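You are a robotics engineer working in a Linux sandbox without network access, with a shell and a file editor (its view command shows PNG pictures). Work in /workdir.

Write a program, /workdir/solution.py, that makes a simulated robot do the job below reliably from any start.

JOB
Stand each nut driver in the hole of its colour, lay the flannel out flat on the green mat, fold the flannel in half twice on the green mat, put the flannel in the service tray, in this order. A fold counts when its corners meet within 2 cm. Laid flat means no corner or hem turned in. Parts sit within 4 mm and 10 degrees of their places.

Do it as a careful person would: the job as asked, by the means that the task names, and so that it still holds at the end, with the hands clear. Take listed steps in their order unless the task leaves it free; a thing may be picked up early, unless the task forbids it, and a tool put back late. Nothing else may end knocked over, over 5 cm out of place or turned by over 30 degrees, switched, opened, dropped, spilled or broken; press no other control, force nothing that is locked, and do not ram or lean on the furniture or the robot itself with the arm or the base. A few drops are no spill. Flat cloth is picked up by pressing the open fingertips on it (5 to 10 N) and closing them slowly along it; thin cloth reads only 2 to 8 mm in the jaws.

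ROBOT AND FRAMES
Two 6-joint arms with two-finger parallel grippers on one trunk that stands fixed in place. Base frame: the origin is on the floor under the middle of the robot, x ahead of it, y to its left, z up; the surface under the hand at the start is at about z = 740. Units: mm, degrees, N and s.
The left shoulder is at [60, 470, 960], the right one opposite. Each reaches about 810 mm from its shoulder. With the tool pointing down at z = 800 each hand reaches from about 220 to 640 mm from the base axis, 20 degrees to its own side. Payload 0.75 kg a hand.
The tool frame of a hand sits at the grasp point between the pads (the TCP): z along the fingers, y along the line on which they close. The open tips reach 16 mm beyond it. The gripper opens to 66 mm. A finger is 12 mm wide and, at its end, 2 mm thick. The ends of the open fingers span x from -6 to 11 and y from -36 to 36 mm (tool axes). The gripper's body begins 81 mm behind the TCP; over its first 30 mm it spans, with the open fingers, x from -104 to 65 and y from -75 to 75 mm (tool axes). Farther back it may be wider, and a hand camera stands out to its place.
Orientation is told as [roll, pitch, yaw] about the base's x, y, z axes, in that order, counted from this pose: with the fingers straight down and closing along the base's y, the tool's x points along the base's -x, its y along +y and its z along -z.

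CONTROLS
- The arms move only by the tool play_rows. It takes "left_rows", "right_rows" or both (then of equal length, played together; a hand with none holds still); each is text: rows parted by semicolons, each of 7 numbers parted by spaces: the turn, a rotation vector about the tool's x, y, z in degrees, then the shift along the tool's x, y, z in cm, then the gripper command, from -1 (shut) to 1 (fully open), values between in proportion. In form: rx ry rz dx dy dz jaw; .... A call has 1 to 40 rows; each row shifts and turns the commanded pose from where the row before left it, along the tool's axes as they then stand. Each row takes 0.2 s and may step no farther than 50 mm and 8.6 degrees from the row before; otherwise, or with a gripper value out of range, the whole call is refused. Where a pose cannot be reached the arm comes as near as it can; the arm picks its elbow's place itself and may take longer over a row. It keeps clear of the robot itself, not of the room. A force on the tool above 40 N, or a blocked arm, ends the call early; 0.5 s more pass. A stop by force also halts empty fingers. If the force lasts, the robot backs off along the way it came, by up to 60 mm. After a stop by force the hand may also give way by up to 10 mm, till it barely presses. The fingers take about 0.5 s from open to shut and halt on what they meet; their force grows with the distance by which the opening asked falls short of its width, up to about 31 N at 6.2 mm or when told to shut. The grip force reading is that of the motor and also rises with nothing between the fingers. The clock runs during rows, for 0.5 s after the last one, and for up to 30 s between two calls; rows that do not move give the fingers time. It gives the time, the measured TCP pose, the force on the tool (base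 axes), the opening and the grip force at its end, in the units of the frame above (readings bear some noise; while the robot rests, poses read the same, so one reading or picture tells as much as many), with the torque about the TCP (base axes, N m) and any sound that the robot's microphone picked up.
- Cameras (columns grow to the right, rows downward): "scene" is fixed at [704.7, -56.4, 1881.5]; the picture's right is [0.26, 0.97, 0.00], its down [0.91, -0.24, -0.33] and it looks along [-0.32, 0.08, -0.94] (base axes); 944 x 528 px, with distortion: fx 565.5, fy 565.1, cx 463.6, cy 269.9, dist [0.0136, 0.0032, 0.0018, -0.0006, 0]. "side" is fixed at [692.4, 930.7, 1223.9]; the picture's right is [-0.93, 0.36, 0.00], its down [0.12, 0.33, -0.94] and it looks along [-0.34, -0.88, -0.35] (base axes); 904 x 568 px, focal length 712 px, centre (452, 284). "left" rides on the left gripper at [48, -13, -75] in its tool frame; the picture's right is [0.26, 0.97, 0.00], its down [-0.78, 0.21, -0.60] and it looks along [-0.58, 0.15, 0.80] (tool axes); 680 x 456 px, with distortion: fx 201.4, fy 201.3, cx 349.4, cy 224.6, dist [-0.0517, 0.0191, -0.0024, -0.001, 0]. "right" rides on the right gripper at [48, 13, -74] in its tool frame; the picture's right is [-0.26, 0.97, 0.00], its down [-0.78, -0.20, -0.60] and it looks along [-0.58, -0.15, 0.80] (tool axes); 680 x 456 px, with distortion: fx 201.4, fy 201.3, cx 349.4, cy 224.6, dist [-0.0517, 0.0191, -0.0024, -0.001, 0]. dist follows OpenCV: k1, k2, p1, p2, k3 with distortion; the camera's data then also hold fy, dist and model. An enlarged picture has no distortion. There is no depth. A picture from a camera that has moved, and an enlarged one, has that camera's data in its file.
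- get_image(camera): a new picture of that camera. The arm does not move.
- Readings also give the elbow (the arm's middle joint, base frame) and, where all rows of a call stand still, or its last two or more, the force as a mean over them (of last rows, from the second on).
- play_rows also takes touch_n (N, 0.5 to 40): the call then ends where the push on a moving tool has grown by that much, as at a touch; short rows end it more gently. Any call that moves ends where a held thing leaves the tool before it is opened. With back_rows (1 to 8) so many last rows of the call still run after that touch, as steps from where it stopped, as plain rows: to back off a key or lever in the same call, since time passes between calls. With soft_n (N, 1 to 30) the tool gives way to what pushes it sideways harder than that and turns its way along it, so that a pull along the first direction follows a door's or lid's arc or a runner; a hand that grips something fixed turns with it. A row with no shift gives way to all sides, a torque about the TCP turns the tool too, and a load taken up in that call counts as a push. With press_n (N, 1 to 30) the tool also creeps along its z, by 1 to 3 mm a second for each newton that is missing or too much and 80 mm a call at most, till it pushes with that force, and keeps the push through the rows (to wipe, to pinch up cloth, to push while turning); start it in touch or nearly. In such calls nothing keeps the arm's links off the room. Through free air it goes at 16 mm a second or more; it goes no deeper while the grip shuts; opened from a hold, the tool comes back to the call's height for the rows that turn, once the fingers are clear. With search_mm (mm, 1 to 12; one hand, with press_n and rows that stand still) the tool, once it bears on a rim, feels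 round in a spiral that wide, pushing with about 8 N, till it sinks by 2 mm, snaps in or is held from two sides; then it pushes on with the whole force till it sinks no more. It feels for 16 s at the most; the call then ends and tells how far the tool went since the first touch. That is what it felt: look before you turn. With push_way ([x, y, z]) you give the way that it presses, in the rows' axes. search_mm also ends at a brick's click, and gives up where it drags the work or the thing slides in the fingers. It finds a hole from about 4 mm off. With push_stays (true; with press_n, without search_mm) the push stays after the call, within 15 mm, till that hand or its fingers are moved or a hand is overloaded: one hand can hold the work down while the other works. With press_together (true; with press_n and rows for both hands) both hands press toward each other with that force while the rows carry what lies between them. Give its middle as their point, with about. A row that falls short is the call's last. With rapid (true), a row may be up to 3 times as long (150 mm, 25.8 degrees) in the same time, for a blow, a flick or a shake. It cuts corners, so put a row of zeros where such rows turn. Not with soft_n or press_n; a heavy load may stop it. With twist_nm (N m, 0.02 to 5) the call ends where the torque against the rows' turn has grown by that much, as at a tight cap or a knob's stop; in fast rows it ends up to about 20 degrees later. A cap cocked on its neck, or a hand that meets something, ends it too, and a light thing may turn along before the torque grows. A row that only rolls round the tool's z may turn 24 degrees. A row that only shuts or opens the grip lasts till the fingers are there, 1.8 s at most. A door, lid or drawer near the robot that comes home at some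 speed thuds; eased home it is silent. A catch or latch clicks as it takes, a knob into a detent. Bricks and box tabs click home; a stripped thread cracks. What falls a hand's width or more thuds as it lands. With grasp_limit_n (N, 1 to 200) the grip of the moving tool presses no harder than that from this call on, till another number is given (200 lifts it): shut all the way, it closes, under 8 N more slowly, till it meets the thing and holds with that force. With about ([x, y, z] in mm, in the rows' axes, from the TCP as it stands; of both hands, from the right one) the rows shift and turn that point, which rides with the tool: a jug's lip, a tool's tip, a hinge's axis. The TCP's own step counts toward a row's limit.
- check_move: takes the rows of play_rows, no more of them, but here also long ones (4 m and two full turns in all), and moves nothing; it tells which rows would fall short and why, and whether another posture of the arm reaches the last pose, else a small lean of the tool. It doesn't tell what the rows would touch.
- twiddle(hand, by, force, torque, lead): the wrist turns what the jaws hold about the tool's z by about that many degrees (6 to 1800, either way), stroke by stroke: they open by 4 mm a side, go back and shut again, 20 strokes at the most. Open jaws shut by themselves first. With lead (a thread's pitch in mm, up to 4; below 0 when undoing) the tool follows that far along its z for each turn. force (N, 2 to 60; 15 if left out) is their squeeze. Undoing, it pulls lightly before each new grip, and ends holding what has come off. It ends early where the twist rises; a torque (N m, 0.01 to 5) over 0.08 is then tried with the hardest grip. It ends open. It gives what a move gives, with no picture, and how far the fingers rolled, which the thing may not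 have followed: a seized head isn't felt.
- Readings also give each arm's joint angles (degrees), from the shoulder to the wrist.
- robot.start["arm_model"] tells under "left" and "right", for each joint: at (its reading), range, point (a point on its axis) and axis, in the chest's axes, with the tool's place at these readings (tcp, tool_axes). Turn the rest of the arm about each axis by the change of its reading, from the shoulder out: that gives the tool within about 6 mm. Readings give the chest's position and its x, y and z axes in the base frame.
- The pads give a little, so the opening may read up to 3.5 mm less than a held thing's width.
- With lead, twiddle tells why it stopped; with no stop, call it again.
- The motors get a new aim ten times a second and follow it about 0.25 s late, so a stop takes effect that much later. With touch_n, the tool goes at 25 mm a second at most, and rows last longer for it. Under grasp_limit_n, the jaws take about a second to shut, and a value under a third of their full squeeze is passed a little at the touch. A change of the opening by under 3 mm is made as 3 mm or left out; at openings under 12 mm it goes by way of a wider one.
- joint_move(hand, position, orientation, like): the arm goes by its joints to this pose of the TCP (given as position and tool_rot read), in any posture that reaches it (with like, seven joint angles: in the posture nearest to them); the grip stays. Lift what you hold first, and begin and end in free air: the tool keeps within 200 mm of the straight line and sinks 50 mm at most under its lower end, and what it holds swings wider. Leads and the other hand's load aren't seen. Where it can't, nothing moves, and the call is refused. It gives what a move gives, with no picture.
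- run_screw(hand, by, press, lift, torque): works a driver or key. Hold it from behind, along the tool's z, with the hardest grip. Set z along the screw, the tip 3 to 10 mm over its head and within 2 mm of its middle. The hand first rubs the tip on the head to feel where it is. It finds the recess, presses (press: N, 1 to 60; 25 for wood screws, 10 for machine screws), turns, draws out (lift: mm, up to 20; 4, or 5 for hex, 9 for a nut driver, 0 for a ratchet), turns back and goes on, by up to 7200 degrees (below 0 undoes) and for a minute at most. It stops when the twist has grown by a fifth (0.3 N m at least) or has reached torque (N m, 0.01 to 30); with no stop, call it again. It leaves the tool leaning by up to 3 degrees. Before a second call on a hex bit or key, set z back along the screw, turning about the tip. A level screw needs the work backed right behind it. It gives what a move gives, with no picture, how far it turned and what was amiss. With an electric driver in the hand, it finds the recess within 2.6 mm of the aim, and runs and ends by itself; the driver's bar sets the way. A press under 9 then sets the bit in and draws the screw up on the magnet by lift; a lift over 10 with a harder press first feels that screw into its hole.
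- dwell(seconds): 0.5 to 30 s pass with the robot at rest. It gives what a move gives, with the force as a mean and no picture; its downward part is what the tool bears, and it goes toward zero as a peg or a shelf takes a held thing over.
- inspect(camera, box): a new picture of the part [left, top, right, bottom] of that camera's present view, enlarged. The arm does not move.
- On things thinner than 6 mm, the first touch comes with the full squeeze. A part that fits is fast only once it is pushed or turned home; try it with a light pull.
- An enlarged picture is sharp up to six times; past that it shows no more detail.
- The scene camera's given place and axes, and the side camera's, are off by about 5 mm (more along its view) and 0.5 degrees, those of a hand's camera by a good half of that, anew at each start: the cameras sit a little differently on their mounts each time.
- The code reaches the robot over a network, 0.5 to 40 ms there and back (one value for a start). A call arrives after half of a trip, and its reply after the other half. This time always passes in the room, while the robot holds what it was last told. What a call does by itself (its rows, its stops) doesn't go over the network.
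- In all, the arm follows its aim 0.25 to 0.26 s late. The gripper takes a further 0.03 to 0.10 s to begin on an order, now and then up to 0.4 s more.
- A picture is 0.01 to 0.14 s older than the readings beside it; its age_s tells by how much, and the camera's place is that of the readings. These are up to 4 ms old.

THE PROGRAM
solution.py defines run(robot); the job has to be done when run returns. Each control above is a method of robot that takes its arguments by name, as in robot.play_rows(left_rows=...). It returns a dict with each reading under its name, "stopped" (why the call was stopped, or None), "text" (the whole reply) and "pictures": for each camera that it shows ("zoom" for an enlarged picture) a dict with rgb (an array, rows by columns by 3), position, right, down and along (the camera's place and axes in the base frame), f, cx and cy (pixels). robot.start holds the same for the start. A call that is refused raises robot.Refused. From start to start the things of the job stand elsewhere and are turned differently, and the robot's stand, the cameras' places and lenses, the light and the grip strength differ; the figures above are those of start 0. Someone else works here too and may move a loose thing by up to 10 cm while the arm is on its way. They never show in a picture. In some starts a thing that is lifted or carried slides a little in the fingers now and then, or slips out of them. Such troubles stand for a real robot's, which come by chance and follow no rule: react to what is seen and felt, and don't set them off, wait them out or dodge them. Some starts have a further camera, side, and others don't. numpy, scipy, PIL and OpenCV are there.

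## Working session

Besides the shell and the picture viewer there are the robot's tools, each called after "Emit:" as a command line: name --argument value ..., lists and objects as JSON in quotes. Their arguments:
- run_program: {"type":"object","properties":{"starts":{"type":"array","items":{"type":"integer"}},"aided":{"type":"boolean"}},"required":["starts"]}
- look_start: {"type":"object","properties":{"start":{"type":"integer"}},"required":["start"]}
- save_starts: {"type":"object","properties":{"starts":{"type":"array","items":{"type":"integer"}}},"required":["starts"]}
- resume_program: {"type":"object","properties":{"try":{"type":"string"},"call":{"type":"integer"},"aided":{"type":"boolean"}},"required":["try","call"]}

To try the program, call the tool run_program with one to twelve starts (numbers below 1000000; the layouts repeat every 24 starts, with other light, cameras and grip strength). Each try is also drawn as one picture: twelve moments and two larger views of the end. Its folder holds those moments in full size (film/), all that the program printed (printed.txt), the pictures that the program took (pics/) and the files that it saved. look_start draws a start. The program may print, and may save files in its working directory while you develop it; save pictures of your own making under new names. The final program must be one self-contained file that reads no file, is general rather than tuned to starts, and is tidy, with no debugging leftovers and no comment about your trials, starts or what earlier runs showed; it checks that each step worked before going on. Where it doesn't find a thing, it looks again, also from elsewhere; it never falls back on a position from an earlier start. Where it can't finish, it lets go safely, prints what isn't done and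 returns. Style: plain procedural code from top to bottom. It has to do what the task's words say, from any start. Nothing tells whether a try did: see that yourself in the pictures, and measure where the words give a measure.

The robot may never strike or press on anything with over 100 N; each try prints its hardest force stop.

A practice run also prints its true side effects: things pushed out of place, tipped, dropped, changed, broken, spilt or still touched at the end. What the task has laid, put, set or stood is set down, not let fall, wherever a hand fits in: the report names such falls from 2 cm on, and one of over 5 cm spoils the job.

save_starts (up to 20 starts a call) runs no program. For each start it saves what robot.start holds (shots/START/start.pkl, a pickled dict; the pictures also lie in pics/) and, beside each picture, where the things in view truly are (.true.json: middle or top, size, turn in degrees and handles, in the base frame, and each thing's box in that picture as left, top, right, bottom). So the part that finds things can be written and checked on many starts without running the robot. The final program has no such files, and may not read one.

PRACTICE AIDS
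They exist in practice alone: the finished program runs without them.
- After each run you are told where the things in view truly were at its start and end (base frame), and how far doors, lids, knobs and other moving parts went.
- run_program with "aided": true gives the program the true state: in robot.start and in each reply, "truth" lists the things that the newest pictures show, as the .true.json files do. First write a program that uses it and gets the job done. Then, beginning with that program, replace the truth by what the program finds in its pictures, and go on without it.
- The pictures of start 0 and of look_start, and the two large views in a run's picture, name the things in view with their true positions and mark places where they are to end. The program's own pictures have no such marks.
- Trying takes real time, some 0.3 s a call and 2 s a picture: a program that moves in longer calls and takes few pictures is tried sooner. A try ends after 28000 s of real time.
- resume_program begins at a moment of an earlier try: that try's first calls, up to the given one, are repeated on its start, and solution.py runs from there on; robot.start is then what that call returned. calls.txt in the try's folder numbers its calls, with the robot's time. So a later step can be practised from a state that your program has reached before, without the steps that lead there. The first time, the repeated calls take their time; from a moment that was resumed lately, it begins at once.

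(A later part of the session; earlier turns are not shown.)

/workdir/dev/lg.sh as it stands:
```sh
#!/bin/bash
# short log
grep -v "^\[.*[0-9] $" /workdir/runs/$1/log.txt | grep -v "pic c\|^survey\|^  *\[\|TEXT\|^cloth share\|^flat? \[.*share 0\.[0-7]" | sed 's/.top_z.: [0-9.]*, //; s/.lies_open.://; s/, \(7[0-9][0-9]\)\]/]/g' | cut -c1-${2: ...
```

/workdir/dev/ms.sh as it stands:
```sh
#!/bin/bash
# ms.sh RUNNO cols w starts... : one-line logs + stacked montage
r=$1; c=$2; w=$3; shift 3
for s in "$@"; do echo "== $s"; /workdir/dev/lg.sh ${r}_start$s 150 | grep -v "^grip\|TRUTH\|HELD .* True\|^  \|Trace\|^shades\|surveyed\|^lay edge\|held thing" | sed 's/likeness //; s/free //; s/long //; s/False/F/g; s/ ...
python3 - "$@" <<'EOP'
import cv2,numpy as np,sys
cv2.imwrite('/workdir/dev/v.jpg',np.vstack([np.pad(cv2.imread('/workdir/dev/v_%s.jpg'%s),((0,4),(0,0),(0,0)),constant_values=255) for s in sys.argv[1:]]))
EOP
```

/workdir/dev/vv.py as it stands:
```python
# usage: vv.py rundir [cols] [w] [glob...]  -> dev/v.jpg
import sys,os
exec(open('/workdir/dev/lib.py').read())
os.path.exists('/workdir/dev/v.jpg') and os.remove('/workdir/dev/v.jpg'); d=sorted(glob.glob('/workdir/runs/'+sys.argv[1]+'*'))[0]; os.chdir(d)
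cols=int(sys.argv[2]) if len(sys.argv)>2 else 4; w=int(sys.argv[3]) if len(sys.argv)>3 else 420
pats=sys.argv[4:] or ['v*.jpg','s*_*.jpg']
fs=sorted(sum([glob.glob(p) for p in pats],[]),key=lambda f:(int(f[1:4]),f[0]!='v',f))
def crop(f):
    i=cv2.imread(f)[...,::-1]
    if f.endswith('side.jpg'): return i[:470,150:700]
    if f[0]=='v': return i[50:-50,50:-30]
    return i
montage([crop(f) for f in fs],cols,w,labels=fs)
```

Emit:
run_program --starts '[0,3,7,10,14]' --aided true

```text
start 0: the program ran to its end; ended at 485 s after 265 calls; force stops 0; side effects: none; picture: runs/026_start0/film.png
truly, at the start (base frame, mm): service tray middle [413.0, 282.0, 769.0], turned -90.0 degrees; red nut driver middle [393.0, 213.0, 756.0], turned -90.0 degrees; orange nut driver middle [393.0, 397.0, 756.0], turned -90.0 degrees; yellow nut driver middle [393.0, 167.0, 756.0], turned -90.0 degrees; green nut driver middle [393.0, 305.0, 756.0], turned -90.0 degrees; blue nut driver middle [394.0, 351.0, 756.0], turned -90.0 degrees; black nut driver middle [393.0, 259.0, 756.0], turned -90.0 degrees; flannel middle [411.0, -124.0, 763.0], its own corners [[483.0, -144.0, 743.0], [396.0, -236.0, 744.0], [305.0, -163.0, 741.0], [476.0, -35.0, 741.0]], 19% lying open; green mat top [440.0, -128.0, 740.0], turned -90.0 degrees; service tray top [392.0, 282.0, 746.0], turned -90.0 degrees
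truly, at the end (base frame, mm): service tray middle [413.0, 282.0, 769.0], turned -90.0 degrees; red nut driver middle [393.0, 213.0, 756.0], turned -90.0 degrees; orange nut driver middle [393.0, 397.0, 756.0], turned -90.0 degrees; yellow nut driver middle [393.0, 167.0, 756.0], turned -90.0 degrees; green nut driver middle [393.0, 305.0, 756.0], turned -90.0 degrees; blue nut driver middle [394.0, 351.0, 756.0], turned -90.0 degrees; black nut driver middle [393.0, 259.0, 756.0], turned -90.0 degrees; flannel middle [554.0, -176.0, 753.0], its own corners [[561.0, -21.0, 741.0], [605.0, -158.0, 741.0], [580.0, -360.0, 741.0], [569.0, -63.0, 741.0]], 23% lying open; green mat top [440.0, -128.0, 740.0], turned -90.0 degrees; service tray top [392.0, 282.0, 746.0], turned -90.0 degrees; folded blue work t-shirt middle [463.0, 621.0, 769.0], turned -89.0 degrees; folded blue work t-shirt middle [480.0, 626.0, 749.0], turned -91.0 degrees
EXC Trouble('the flannel could not be laid flat')

start 3: the program ran to its end; ended at 475 s after 243 calls; force stops 0; side effects: none; picture: runs/026_start3/film.png
truly, at the start (base frame, mm): service tray middle [463.0, 332.0, 769.0], turned -90.0 degrees; red nut driver middle [444.0, 263.0, 756.0], turned -90.0 degrees; orange nut driver middle [443.0, 447.0, 756.0], turned -90.0 degrees; yellow nut driver middle [443.0, 217.0, 756.0], turned -90.0 degrees; green nut driver middle [443.0, 355.0, 756.0], turned -90.0 degrees; blue nut driver middle [444.0, 401.0, 756.0], turned -90.0 degrees; black nut driver middle [443.0, 309.0, 756.0], turned -90.0 degrees; flannel middle [478.0, -79.0, 763.0], its own corners [[552.0, -91.0, 741.0], [474.0, -187.0, 743.0], [370.0, -134.0, 741.0], [547.0, 18.0,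 741.0]], 20% lying open; green mat top [490.0, -78.0, 740.0], turned -90.0 degrees; service tray top [442.0, 332.0, 746.0], turned -90.0 degrees
truly, at the end (base frame, mm): service tray middle [463.0, 332.0, 769.0], turned -90.0 degrees; red nut driver middle [444.0, 263.0, 756.0], turned -90.0 degrees; orange nut driver middle [443.0, 447.0, 756.0], turned -90.0 degrees; yellow nut driver middle [443.0, 217.0, 756.0], turned -90.0 degrees; green nut driver middle [443.0, 355.0, 756.0], turned -90.0 degrees; blue nut driver middle [444.0, 401.0, 756.0], turned -90.0 degrees; black nut driver middle [443.0, 309.0, 756.0], turned -90.0 degrees; flannel middle [609.0, -96.0, 755.0], its own corners [[563.0, -212.0, 743.0], [531.0, -131.0, 764.0], [628.0, 104.0, 741.0], [565.0, 27.0, 741.0]], 25% lying open; green mat top [490.0, -78.0, 740.0], turned -90.0 degrees; service tray top [442.0, 332.0, 746.0], turned -90.0 degrees; folded blue work t-shirt middle [514.0, 671.0, 769.0], turned -89.0 degrees; folded blue work t-shirt middle [531.0, 676.0, 749.0], turned -91.0 degrees
EXC Trouble('the flannel could not be laid flat')

start 7: the program ran to its end; ended at 224 s after 120 calls; force stops 0; side effects: flannel is still touched; picture: runs/026_start7/film.png
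truly, at the start (base frame, mm): service tray middle [563.0, 232.0, 769.0], turned -90.0 degrees; red nut driver middle [544.0, 163.0, 756.0], turned -90.0 degrees; orange nut driver middle [543.0, 347.0, 756.0], turned -90.0 degrees; yellow nut driver middle [543.0, 117.0, 756.0], turned -90.0 degrees; green nut driver middle [543.0, 255.0, 756.0], turned -90.0 degrees; blue nut driver middle [544.0, 301.0, 756.0], turned -90.0 degrees; black nut driver middle [543.0, 209.0, 756.0], turned -90.0 degrees; flannel middle [482.0, -147.0, 761.0], its own corners [[569.0, -154.0, 754.0], [513.0, -261.0, 742.0], [412.0, -246.0, 741.0], [516.0, -48.0, 741.0]], 21% lying open; green mat top [590.0, -178.0, 740.0], turned -90.0 degrees; service tray top [542.0, 232.0, 746.0], turned -90.0 degrees
truly, at the end (base frame, mm): service tray middle [563.0, 232.0, 769.0], turned -90.0 degrees; red nut driver middle [544.0, 163.0, 756.0], turned -90.0 degrees; orange nut driver middle [543.0, 347.0, 756.0], turned -90.0 degrees; yellow nut driver middle [543.0, 117.0, 756.0], turned -90.0 degrees; green nut driver middle [543.0, 255.0, 756.0], turned -90.0 degrees; blue nut driver middle [544.0, 301.0, 756.0], turned -90.0 degrees; black nut driver middle [543.0, 209.0, 756.0], turned -90.0 degrees; flannel middle [377.0, -26.0, 629.0], its own corners [[399.0, 71.0, 492.0], [447.0, 45.0, 794.0], [374.0, -245.0, 729.0], [367.0, -60.0, 400.0]], 19% lying open; green mat top [590.0, -178.0, 740.0], turned -90.0 degrees; service tray top [542.0, 232.0, 746.0], turned -90.0 degrees
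EXC Trouble('the flannel is not to be seen')

start 10: the program ran to its end; ended at 454 s after 237 calls; force stops 0; side effects: none; picture: runs/026_start10/film.png
truly, at the start (base frame, mm): service tray middle [463.0, 32.0, 769.0], turned -90.0 degrees; red nut driver middle [444.0, -37.0, 756.0], turned -90.0 degrees; orange nut driver middle [443.0, 147.0, 756.0], turned -90.0 degrees; yellow nut driver middle [443.0, -83.0, 756.0], turned -90.0 degrees; green nut driver middle [443.0, 55.0, 756.0], turned -90.0 degrees; blue nut driver middle [444.0, 101.0, 756.0], turned -90.0 degrees; black nut driver middle [443.0, 9.0, 756.0], turned -90.0 degrees; flannel middle [393.0, -332.0, 762.0], its own corners [[470.0, -333.0, 747.0], [412.0, -445.0, 743.0], [319.0, -423.0, 741.0], [443.0, -247.0, 754.0]], 19% lying open; green mat top [490.0, -378.0, 740.0], turned -90.0 degrees; service tray top [442.0, 32.0, 746.0], turned -90.0 degrees; folded blue work t-shirt middle [514.0, 371.0, 769.0], turned -89.0 degrees; folded blue work t-shirt middle [531.0, 376.0, 749.0], turned -91.0 degrees
truly, at the end (base frame, mm): service tray middle [462.0, 36.0, 769.0], turned -91.0 degrees; red nut driver middle [442.0, -33.0, 756.0], turned -91.0 degrees; orange nut driver middle [444.0, 151.0, 756.0], turned -91.0 degrees; yellow nut driver middle [441.0, -79.0, 756.0], turned -91.0 degrees; green nut driver middle [443.0, 59.0, 756.0], turned -91.0 degrees; blue nut driver middle [444.0, 105.0, 756.0], turned -91.0 degrees; black nut driver middle [442.0, 13.0, 756.0], turned -91.0 degrees; flannel middle [340.0, -354.0, 755.0], its own corners [[328.0, -135.0, 747.0], [330.0, -292.0, 744.0], [344.0, -529.0, 741.0], [421.0, -396.0, 741.0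]], 25% lying open; green mat top [490.0, -378.0, 740.0], turned -90.0 degrees; service tray top [441.0, 36.0, 746.0], turned -91.0 degrees; folded blue work t-shirt middle [514.0, 371.0, 769.0], turned -89.0 degrees; folded blue work t-shirt middle [531.0, 376.0, 749.0], turned -91.0 degrees
EXC Trouble('the flannel could not be laid flat')

start 14: the program ran to its end; ended at 400 s after 215 calls; force stops 0; side effects: none; picture: runs/026_start14/film.png
truly, at the start (base frame, mm): service tray middle [363.0, 432.0, 769.0], turned -90.0 degrees; red nut driver middle [344.0, 363.0, 756.0], turned -90.0 degrees; orange nut driver middle [343.0, 547.0, 756.0], turned -90.0 degrees; yellow nut driver middle [343.0, 317.0, 756.0], turned -90.0 degrees; green nut driver middle [343.0, 455.0, 756.0], turned -90.0 degrees; blue nut driver middle [344.0, 501.0, 756.0], turned -90.0 degrees; black nut driver middle [343.0, 409.0, 756.0], turned -90.0 degrees; flannel middle [311.0, 74.0, 761.0], its own corners [[391.0, 57.0, 741.0], [316.0, -38.0, 742.0], [217.0, -1.0, 741.0], [365.0, 175.0, 741.0]], 20% lying open; green mat top [390.0, 22.0, 740.0], turned -90.0 degrees; service tray top [342.0, 432.0, 746.0], turned -90.0 degrees
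truly, at the end (base frame, mm): service tray middle [363.0, 432.0, 769.0], turned -90.0 degrees; red nut driver middle [344.0, 363.0, 756.0], turned -90.0 degrees; orange nut driver middle [343.0, 547.0, 756.0], turned -90.0 degrees; yellow nut driver middle [343.0, 317.0, 756.0], turned -90.0 degrees; green nut driver middle [343.0, 455.0, 756.0], turned -90.0 degrees; blue nut driver middle [344.0, 501.0, 756.0], turned -90.0 degrees; black nut driver middle [343.0, 409.0, 756.0], turned -90.0 degrees; flannel middle [481.0, 46.0, 745.0], its own corners [[503.0, -155.0, 742.0], [503.0, 216.0, 743.0], [384.0, 257.0, 744.0], [336.0, -132.0, 741.0]], 62% lying open; green mat top [390.0, 22.0, 740.0], turned -90.0 degrees; service tray top [342.0, 432.0, 746.0], turned -90.0 degrees; folded blue work t-shirt middle [414.0, 771.0, 769.0], turned -89.0 degrees; folded blue work t-shirt middle [431.0, 776.0, 749.0], turned -91.0 degrees
EXC Trouble('the flannel could not be laid flat')
```

```bash
cd /workdir; set -f; PATS='v*.jpg' dev/ms.sh 026 10 195 0 3 7 10 14
```

```text
== 0
round0 t 69.4;right [ 304.3 -164.8] 0.94 any_;HANG [460 270   1 337];round1 t 105.1;right [ 359.4 -133.5] 1.00 edge;HANG [ 88 216 399 318];left [453.1   1.3] 0.86 trai;SPAN 393.3;HANG [104 167   3 255];right [ 443.  -125.5] 0.94 ears;SPAN 337.6;HANG [290 151   8  21];round2 t 211.4;right [ 363.4 -147.9] 1.00 edge;HANG [104 221 372 292];HANG [ 95 223 399 318];HANG [101 226 380 319];left [358.9   7.9] 1.00 trai;SPAN 420.3;HANG [107 111  13 242];right [ 254.8 -299.8] 0.21 ears;SPAN 397.5;HANG [ 95 122  12 243];round3 t 348.3;right [495.7 -77.9] 1.00 edge;HANG [302 129 183 314];HANG [324 163 176 336];HANG [322 167 187 328];left [412.    9.8] 0.96 trai;SPAN 249.1;HANG [129  92 186 132];right [ 411.6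 -169.7] 0.34 ears;SPAN 367.7;HANG [121 117  -1 100];round4 t 485.0;<run_path>.Trouble: the flannel could not be laid flat;;
== 3
round0 t 61.2;right [ 471.8 -195.5] 1.00 any_;HANG [314  -1 248 421];HANG [352  13 228 446];HANG [353  18 245 391];round1 t 119.5;right [482.9 -28.9] 1.00 edge;HANG [ 87 323 228  90];HANG [145 312 210  90];HANG [226 307 235  92];left [382.7  87.9] 0.96 trai;SPAN 386.9;HANG [223  32 180 111];right [ 271.9 -179.9] 0.25 ears;SPAN 388.9;HANG [191  40 186 100];round2 t 263.9;right [ 518.8 -158.3] 1.00 any_;HANG [464 282  25 348];HANG [438 274  13 338];round3 t 308.1;right [405.8 -91.1] 1.00 edge;HELD pinch F 0.0;right [389.2 -81.4] 1.00 edge;HANG [ 69 254 387 302];HANG [ 58 252 381 293];HANG [  4 253 368 302];HANG [ 76 244 372 268];left [504.3  56.1] 0.43 trai;SPAN 332.7;HANG [ 15 219   1 -13];right [ 293.8 -180.1] 0.28 ears;SPAN 338.8;HANG [ 96 173   2 -11];round4 t 474.9;<run_path>.Trouble: the flannel could not be laid flat;;
== 7
round0 t 68.5;right [ 505.1 -268.4] 0.83 any_;HANG [345  10 253 427];HANG [370   5 242 464];HANG [375   7 247 457];round1 t 122.9;right [ 496.6 -284.5] 1.00 edge;HANG [230 319 288 149];left [455.5 -26.2] 1.00 trai;HELD pinch F 0.0;left [459.3 -21. ] 1.00 trai;SPAN 339.6;HANG [210  20 205 149];no cloth;<run_path>.Trouble: the flannel is not to be seen;;
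== 10
round0 t 80.2;right [ 401.9 -456. ] 0.87 any_;HANG [322  27 253 430];round1 t 109.1;right [ 411.2 -384.6] 1.00 edge;HANG [295 369 236 100];HANG [291 368 239  93];HANG [290 333 237 106];HANG [290 334 239 107];left [ 321.2 -137.3] 0.29 trai;SPAN 343.1;HANG [219 101 215 110];right [ 277.1 -488.9] 0.00 ears;SPAN 369.3;HANG [202 103 183  77];round2 t 257.3;right [ 559.9 -248.3] 0.30 any_;HANG [258 -11 261 416];HANG [273  -2 268 418];round3 t 299.8;right [ 532.  -317.6] 1.00 edge;HELD pinch F 0.0;right [ 519.9 -311.6] 1.00 edge;HANG [414 346  98 245];HANG [419 337 102 250];HANG [393 340  95 238];HANG [421 334  96 246];left [ 309.6 -183.1] 0.69 trai;SPAN 452.5;HANG [  0 100  91 162];MISHAP the right hand found nothing to take;round4 t 453.7;<run_path>.Trouble: the flannel could not be laid flat;;
== 14
round0 t 68.0;right [209.7  -2.5] 1.00 any_;HELD pinch F 0.0;right [208.    0.8] 0.95 any_;HANG [468 285  -1 332];round1 t 132.4;right [417.1 112.5] 1.00 edge;HANG [ 65 214 354 279];HANG [ 43 264 367 307];HANG [ 70 251 379 301];HANG [ 77 262 387 309];left [401.8 172.9] 0.43 trai;HELD pinch F 0.0;left [409.9 169.3] 0.47 trai;SPAN 398.5;HANG [ 81 167  30 253];right [468.1 -20.9] 0.89 ears;SPAN 366.8;HANG [261 266  28  -4];round2 t 294.1;SPAN 372.6;HANG [ 11  13 275 317];HANG [12 13 56 55];HANG [ 0 11 10  4];round3 t 346.3;flat? [ -0.4  -2.9 -25.6 -34.3] dent 3.7 [10.   9.   9.9  2.9] share 0.956;left [207.6 239. ] 1.00 long;right [ 223.5 -151.7] 0.90 ears;SPAN 361.8;HANG [  0  40 242 285];round4 t 399.7;<run_path>.Trouble: the flannel could not be laid flat;;
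```

View /workdir/dev/v.jpg

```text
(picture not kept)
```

```bash
cd /workdir; wc -l src/*.py; cat src/a_geometry.py src/b_cameras.py
```

```text
  192 src/a_geometry.py
  115 src/b_cameras.py
  229 src/c_landmarks.py
  287 src/d_motion.py
   67 src/e_survey.py
  221 src/f_drivers.py
  172 src/g_standing.py
  145 src/h_cloth_sight.py
  219 src/i_cloth_moves.py
  266 src/j_spreading.py
   53 src/y_dev.py
 1966 total
"""Stand six nut drivers in their holes, then spread, fold and stow a flannel.

Units are mm, degrees and N in the robot's base frame. A pose is a pair (position, axes).
"""
import re
import time, pickle  # DEV
from types import SimpleNamespace

import cv2
import numpy as np
from scipy import ndimage
from scipy.optimize import least_squares, linear_sum_assignment
from scipy.spatial.transform import Rotation

HANDS = ("left", "right")
UP = np.array([0.0, 0.0, 1.0])
FINGERS_DOWN = np.diag([-1.0, 1.0, -1.0])

# The arms.
SHOULDER = {"left": np.array([60.0, 470.0, 960.0]), "right": np.array([60.0, -470.0, 960.0])}
JOINT_SIGN = {"left": np.array([-1, 1, 1, -1, 1, -1]), "right": np.ones(6)}
JOINT_LOW = np.array([-170.0, -100.0, 22.0, -171.0, -101.0, -171.0])
JOINT_HIGH = np.array([170.0, 68.6, 172.0, 171.0, 122.0, 171.0])
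UPPER_ARM, FOREARM, WRIST = np.array([59.5, 0.0, 300.0]), 300.0, 199.75
TIP = np.array([5.0, 0.0, 16.0])  # between the fingertips, in the tool's axes
FULLY_OPEN = 66.0

# The workplace. The tray's x runs from its near wall to its rail, from the row of holes.
TABLE_Z = 740.0
MAT_HALF = np.array([200.0, 235.0])
RAIL_Z, TRAY_FLOOR_Z = 798.0, 746.0
TRAY_OUTSIDE = ((-267.0, -165.0), (25.0, 165.0))
TRAY_INSIDE = ((-259.0, -157.0), (-25.0, 157.0))
HOLE_PITCH, RING_RADIUS = 52.0, 16.0

S = SimpleNamespace()  # what the program knows of the robot and the room


class Trouble(Exception):
    """A step could not be carried out."""


# ---------------------------------------------------------------- geometry

def unit(v):
    v = np.asarray(v, float)
    return v / (np.linalg.norm(v, axis=-1, keepdims=True) + 1e-12)


def length(v):
    return np.linalg.norm(v, axis=-1)


def at_height(xy, z):
    xy = np.asarray(xy, float)[..., :2]
    return np.concatenate([xy, np.full(xy.shape[:-1] + (1,), float(z))], -1)


def heading(v):
    return np.degrees(np.arctan2(v[1], v[0]))


def direction(angle):
    return np.array([np.cos(np.radians(angle)), np.sin(np.radians(angle))])


def across(v):
    return np.array([-v[1], v[0]])


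def wrap(angle, period=360.0):
    return (angle + period / 2) % period - period / 2


def turned(vector):
    return cv2.Rodrigues(np.radians(np.asarray(vector, float)))[0]


def turn_of(axes):
    return Rotation.from_matrix(axes).as_rotvec(degrees=True)


def about_z(angle):
    c, s = direction(angle)
    return np.array([[c, -s, 0.0], [s, c, 0.0], [0.0, 0.0, 1.0]])


def about_y(angle):
    c, s = direction(angle)
    return np.array([[c, 0.0, s], [0.0, 1.0, 0.0], [-s, 0.0, c]])


def tool_axes(yaw, lean=0.0):
    """Fingers down and closing across the yaw, their tips leaning toward the yaw."""
    return about_z(yaw) @ about_y(-lean) @ FINGERS_DOWN


def to_frame(frame, xy):
    """Base coordinates into those of a flat frame (x, y, yaw)."""
    return (np.asarray(xy, float)[..., :2] - frame[:2]) @ about_z(frame[2])[:2, :2]


def from_frame(frame, xy):
    return frame[:2] + np.asarray(xy, float)[..., :2] @ about_z(frame[2])[:2, :2].T


def within(frame, box, xy, margin=0.0):
    local = to_frame(frame, xy)
    return np.all((local > np.subtract(box[0], margin)) & (local < np.add(box[1], margin)), -1)


# ---------------------------------------------------------------- kinematics
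# An arm's model holds six offsets of its joints, the shift of its base and the base's tilt.
# Without one, the fitted model is meant; AS_READ gives the pose that the robot reports.

AS_READ = np.zeros(11)
TCP = np.zeros(3)


def arm_chain(hand, q, model=None):
    """The tool's pose, with the axes of the six joints and a point on each."""
    model = S.model[hand] if model is None else model
    q, shoulder = q + model[:6], SHOULDER[hand] + model[6:9]
    waist = turned([model[9], model[10], 0]) @ about_z(q[0])
    fore = waist @ about_y(q[1] + q[2])
    roll = fore @ about_z(q[3])
    axes = roll @ about_y(q[4]) @ about_z(q[5])
    elbow = shoulder + waist @ about_y(q[1]) @ UPPER_ARM
    wrist = elbow + FOREARM * fore[:, 2]
    spins = np.array([waist[:, 2], waist[:, 1], waist[:, 1], fore[:, 2], roll[:, 1], axes[:, 2]])
    return wrist + WRIST * axes[:, 2], axes, spins, np.array([shoulder, shoulder, elbow, wrist, wrist, wrist])


def tool_pose(hand, q, point=TCP, model=None):
    position, axes = arm_chain(hand, q, model)[:2]
    return position + axes @ point, axes


def solve_near(hand, place, axes, near, point=TIP, freedom=8.0, model=None):
    """Joint angles close to `near` that bring a point of the tool to a place.

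    The orientation gives way at the joints' ends and where the wrist is straight.
    """
    low, high = (JOINT_LOW, JOINT_HIGH) if model is None else (JOINT_LOW - 30, JOINT_HIGH + 30)
    q = np.clip(near, low, high)
    for _ in range(25):
        position, now, spins, points = arm_chain(hand, q, model)
        position = position + now @ point
        slope = np.vstack([np.radians(np.cross(spins, position - points).T) * 8, spins.T, np.eye(6) / freedom])
        error = np.r_[(place - position) * 8, turn_of(axes @ now.T), (near - q) / freedom]
        step = np.linalg.lstsq(slope, error, rcond=None)[0]
        stuck = ((q >= high) & (step > 0)) | ((q <= low) & (step < 0))
        if stuck.any():
            step = np.linalg.lstsq(slope * ~stuck, error, rcond=None)[0]
        size = np.abs(step).max()
        q = np.clip(q + step * min(1.0, 12.0 / (size + 1e-9)), low, high)
        if size < 0.01:
            break
    return q


def postures(hand, place, axes, point=TIP, margin=0.0):
    """All joint angles within the joints' ranges that give exactly this pose."""
    model = S.model[hand]
    level = turned([-model[9], -model[10], 0])
    wrist = level @ (place - axes @ (point + WRIST * UP) - SHOULDER[hand] - model[6:9])
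    upper = length(UPPER_ARM)
    cosine = (wrist @ wrist - upper ** 2 - FOREARM ** 2) / (2 * upper * FOREARM)
    if abs(cosine) > 1:
        return []
    bend, crank = np.degrees(np.arccos(cosine)), heading(UPPER_ARM[[2, 0]])
    q1, q3 = heading(wrist), bend + crank
    q2 = heading([wrist[2], length(wrist[:2])]) - heading([upper, 0] + FOREARM * direction(bend)) - crank
    rest = (about_z(q1) @ about_y(q2 + q3)).T @ level @ axes
    q4, q6 = heading(rest[:2, 2]), heading([-rest[2, 0], rest[2, 1]])
    q5 = np.degrees(np.arccos(np.clip(rest[2, 2], -1, 1)))
    found = wrap(np.array([[q1, q2, q3, q4, q5, q6], [q1, q2, q3, q4 + 180, -q5, q6 + 180]]) - model[:6])
    return [q for q in found if np.all((q > JOINT_LOW + margin) & (q < JOINT_HIGH - margin))]


def other_hand(hand):
    return HANDS[1 - HANDS.index(hand)]


def bearing(hand, place):
    return heading(np.asarray(place)[:2] - SHOULDER[hand][:2])


def distance_from(hand, place):
    return length(np.asarray(place)[..., :2] - SHOULDER[hand][:2])


# ---------------------------------------------------------------- cameras

def project(camera, points):
    d = np.asarray(points, float) - camera["position"]
    depth = np.maximum(d @ camera["along"], 1e-3)
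    x, y = d @ camera["right"] / depth, d @ camera["down"] / depth
    k = camera.get("dist")
    if k is not None:
        r2 = np.minimum(x * x + y * y, 9.0)
        gain = 1 + k[0] * r2 + k[1] * r2 ** 2 + k[4] * r2 ** 3
        x, y = (x * gain + 2 * k[2] * x * y + k[3] * (r2 + 2 * x * x),
                y * gain + k[2] * (r2 + 2 * y * y) + 2 * k[3] * x * y)
    return np.stack([camera["cx"] + camera["f"] * x,
                     camera["cy"] + camera.get("fy", camera["f"]) * y], -1)


def sight_lines(camera, pixels):
    lens = np.array([[camera["f"], 0, camera["cx"]],
                     [0, camera.get("fy", camera["f"]), camera["cy"]], [0, 0, 1]])
    dist = np.zeros(5) if camera.get("dist") is None else np.asarray(camera["dist"], float)
    xy = cv2.undistortPointsIter(np.asarray(pixels, float).reshape(-1, 1, 2), lens, dist,
                                 None, None, (3, 30, 1e-6)).reshape(-1, 2)
    return unit(xy[:, :1] * camera["right"] + xy[:, 1:] * camera["down"] + camera["along"])


def meet_level(origin, rays, z):
    """Where sight lines meet a level plane; those that miss it end far away."""
    return origin + rays * ((origin[2] - z) / np.maximum(-rays[..., 2:], 1e-3))


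def in_picture(camera, points, border=2):
    pixels = project(camera, points)
    height, width = camera["rgb"].shape[:2]
    return np.all((pixels > border) & (pixels < np.array([width, height]) - 1 - border), -1)


def sample(image, pixels):
    grid = np.clip(np.asarray(pixels, np.float32), -9, 9999)
    values = cv2.remap(image, grid.reshape(len(grid), -1, 2), None, cv2.INTER_LINEAR)
    return values.reshape(grid.shape[:-1] + image.shape[2:])


def top_view(camera, centre, half, z, cell=1.0):
    """The picture laid on a level plane: colours, places and validity, indexed by x, y."""
    half = np.broadcast_to(half, 2)
    xs, ys = (centre[i] + np.arange(-half[i], half[i] + cell / 2, cell) for i in (0, 1))
    places = at_height(np.stack(np.meshgrid(xs, ys, indexing="ij"), -1), z)
    image = camera["rgb"].astype(np.float32)
    blur = 0.4 * cell * camera["f"] / length(at_height(centre, z) - camera["position"])
    if blur > 0.5:
        image = cv2.GaussianBlur(image, (0, 0), blur)
    return sample(image, project(camera, places)), places[..., :2], in_picture(camera, places)


def tint(rgb):
    """Red and blue against green, on a log scale: free of the brightness."""
    level = np.log(np.asarray(rgb, np.float32) + 8)
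    return np.stack([level[..., 0] - level[..., 1], level[..., 2] - level[..., 1]], -1)


def shifted(camera, rotation, shift):
    moved = dict(camera, position=rotation @ camera["position"] + shift)
    for key in ("right", "down", "along"):
        moved[key] = rotation @ camera[key]
    return moved


def camera_error(name, reading, model, mount):
    """The rigid motion from a camera's given pose to its true one."""
    if name not in HANDS:
        rotation, given = turned(mount[3:]), S.lens[name]["position"]
        return rotation, given + mount[:3] - rotation @ given
    given, given_axes = tool_pose(name, reading, S.lens[name]["position"], AS_READ)
    place, axes = tool_pose(name, reading, S.lens[name]["position"] + mount[:3], model)
    rotation = axes @ turned(mount[3:]) @ given_axes.T
    return rotation, place - rotation @ given


def corrected(name, picture, reading):
    return shifted(picture, *camera_error(name, reading, S.model.get(name), S.mount[name]))


def camera_at(name, q=None):
    """A camera as it truly stands, with its arm at these joint angles."""
    if name not in HANDS:
        return corrected(name, S.lens[name], None)
    place, axes = tool_pose(name, q, TCP, AS_READ)
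    return corrected(name, shifted(S.lens[name], axes, place), q)


def take_picture(name):
    picture = S.robot.get_image(camera=name)["pictures"][name]
    record(name, corrected(name, picture, S.reading.get(name)))  # DEV
    return corrected(name, picture, S.reading.get(name))


def take_close_up(name, points):
    """An enlarged picture that holds these points, as far as the camera sees them."""
    camera = camera_at(name, S.reading.get(name))
    size = np.array(camera["rgb"].shape[1::-1], float)
    pixels = np.clip(project(camera, points), 0, size)
    low, high = pixels.min(0), pixels.max(0)
    half = np.maximum((high - low) / 2, size / 14)
    middle = np.clip((low + high) / 2, half, size - half)
    box = [int(round(v)) for v in np.r_[middle - half, middle + half]]
    reply = S.robot.inspect(camera=name, box=box)
    S.truth = reply.get("truth")  # DEV
    record(name + "z", corrected(name, reply["pictures"]["zoom"], S.reading.get(name)))  # DEV
    return corrected(name, reply["pictures"]["zoom"], S.reading.get(name))


def square_round(centre, half, z):
    return at_height(centre[:2] + half * np.array([[-1, -1], [1, -1], [1, 1], [-1, 1]]), z)
```

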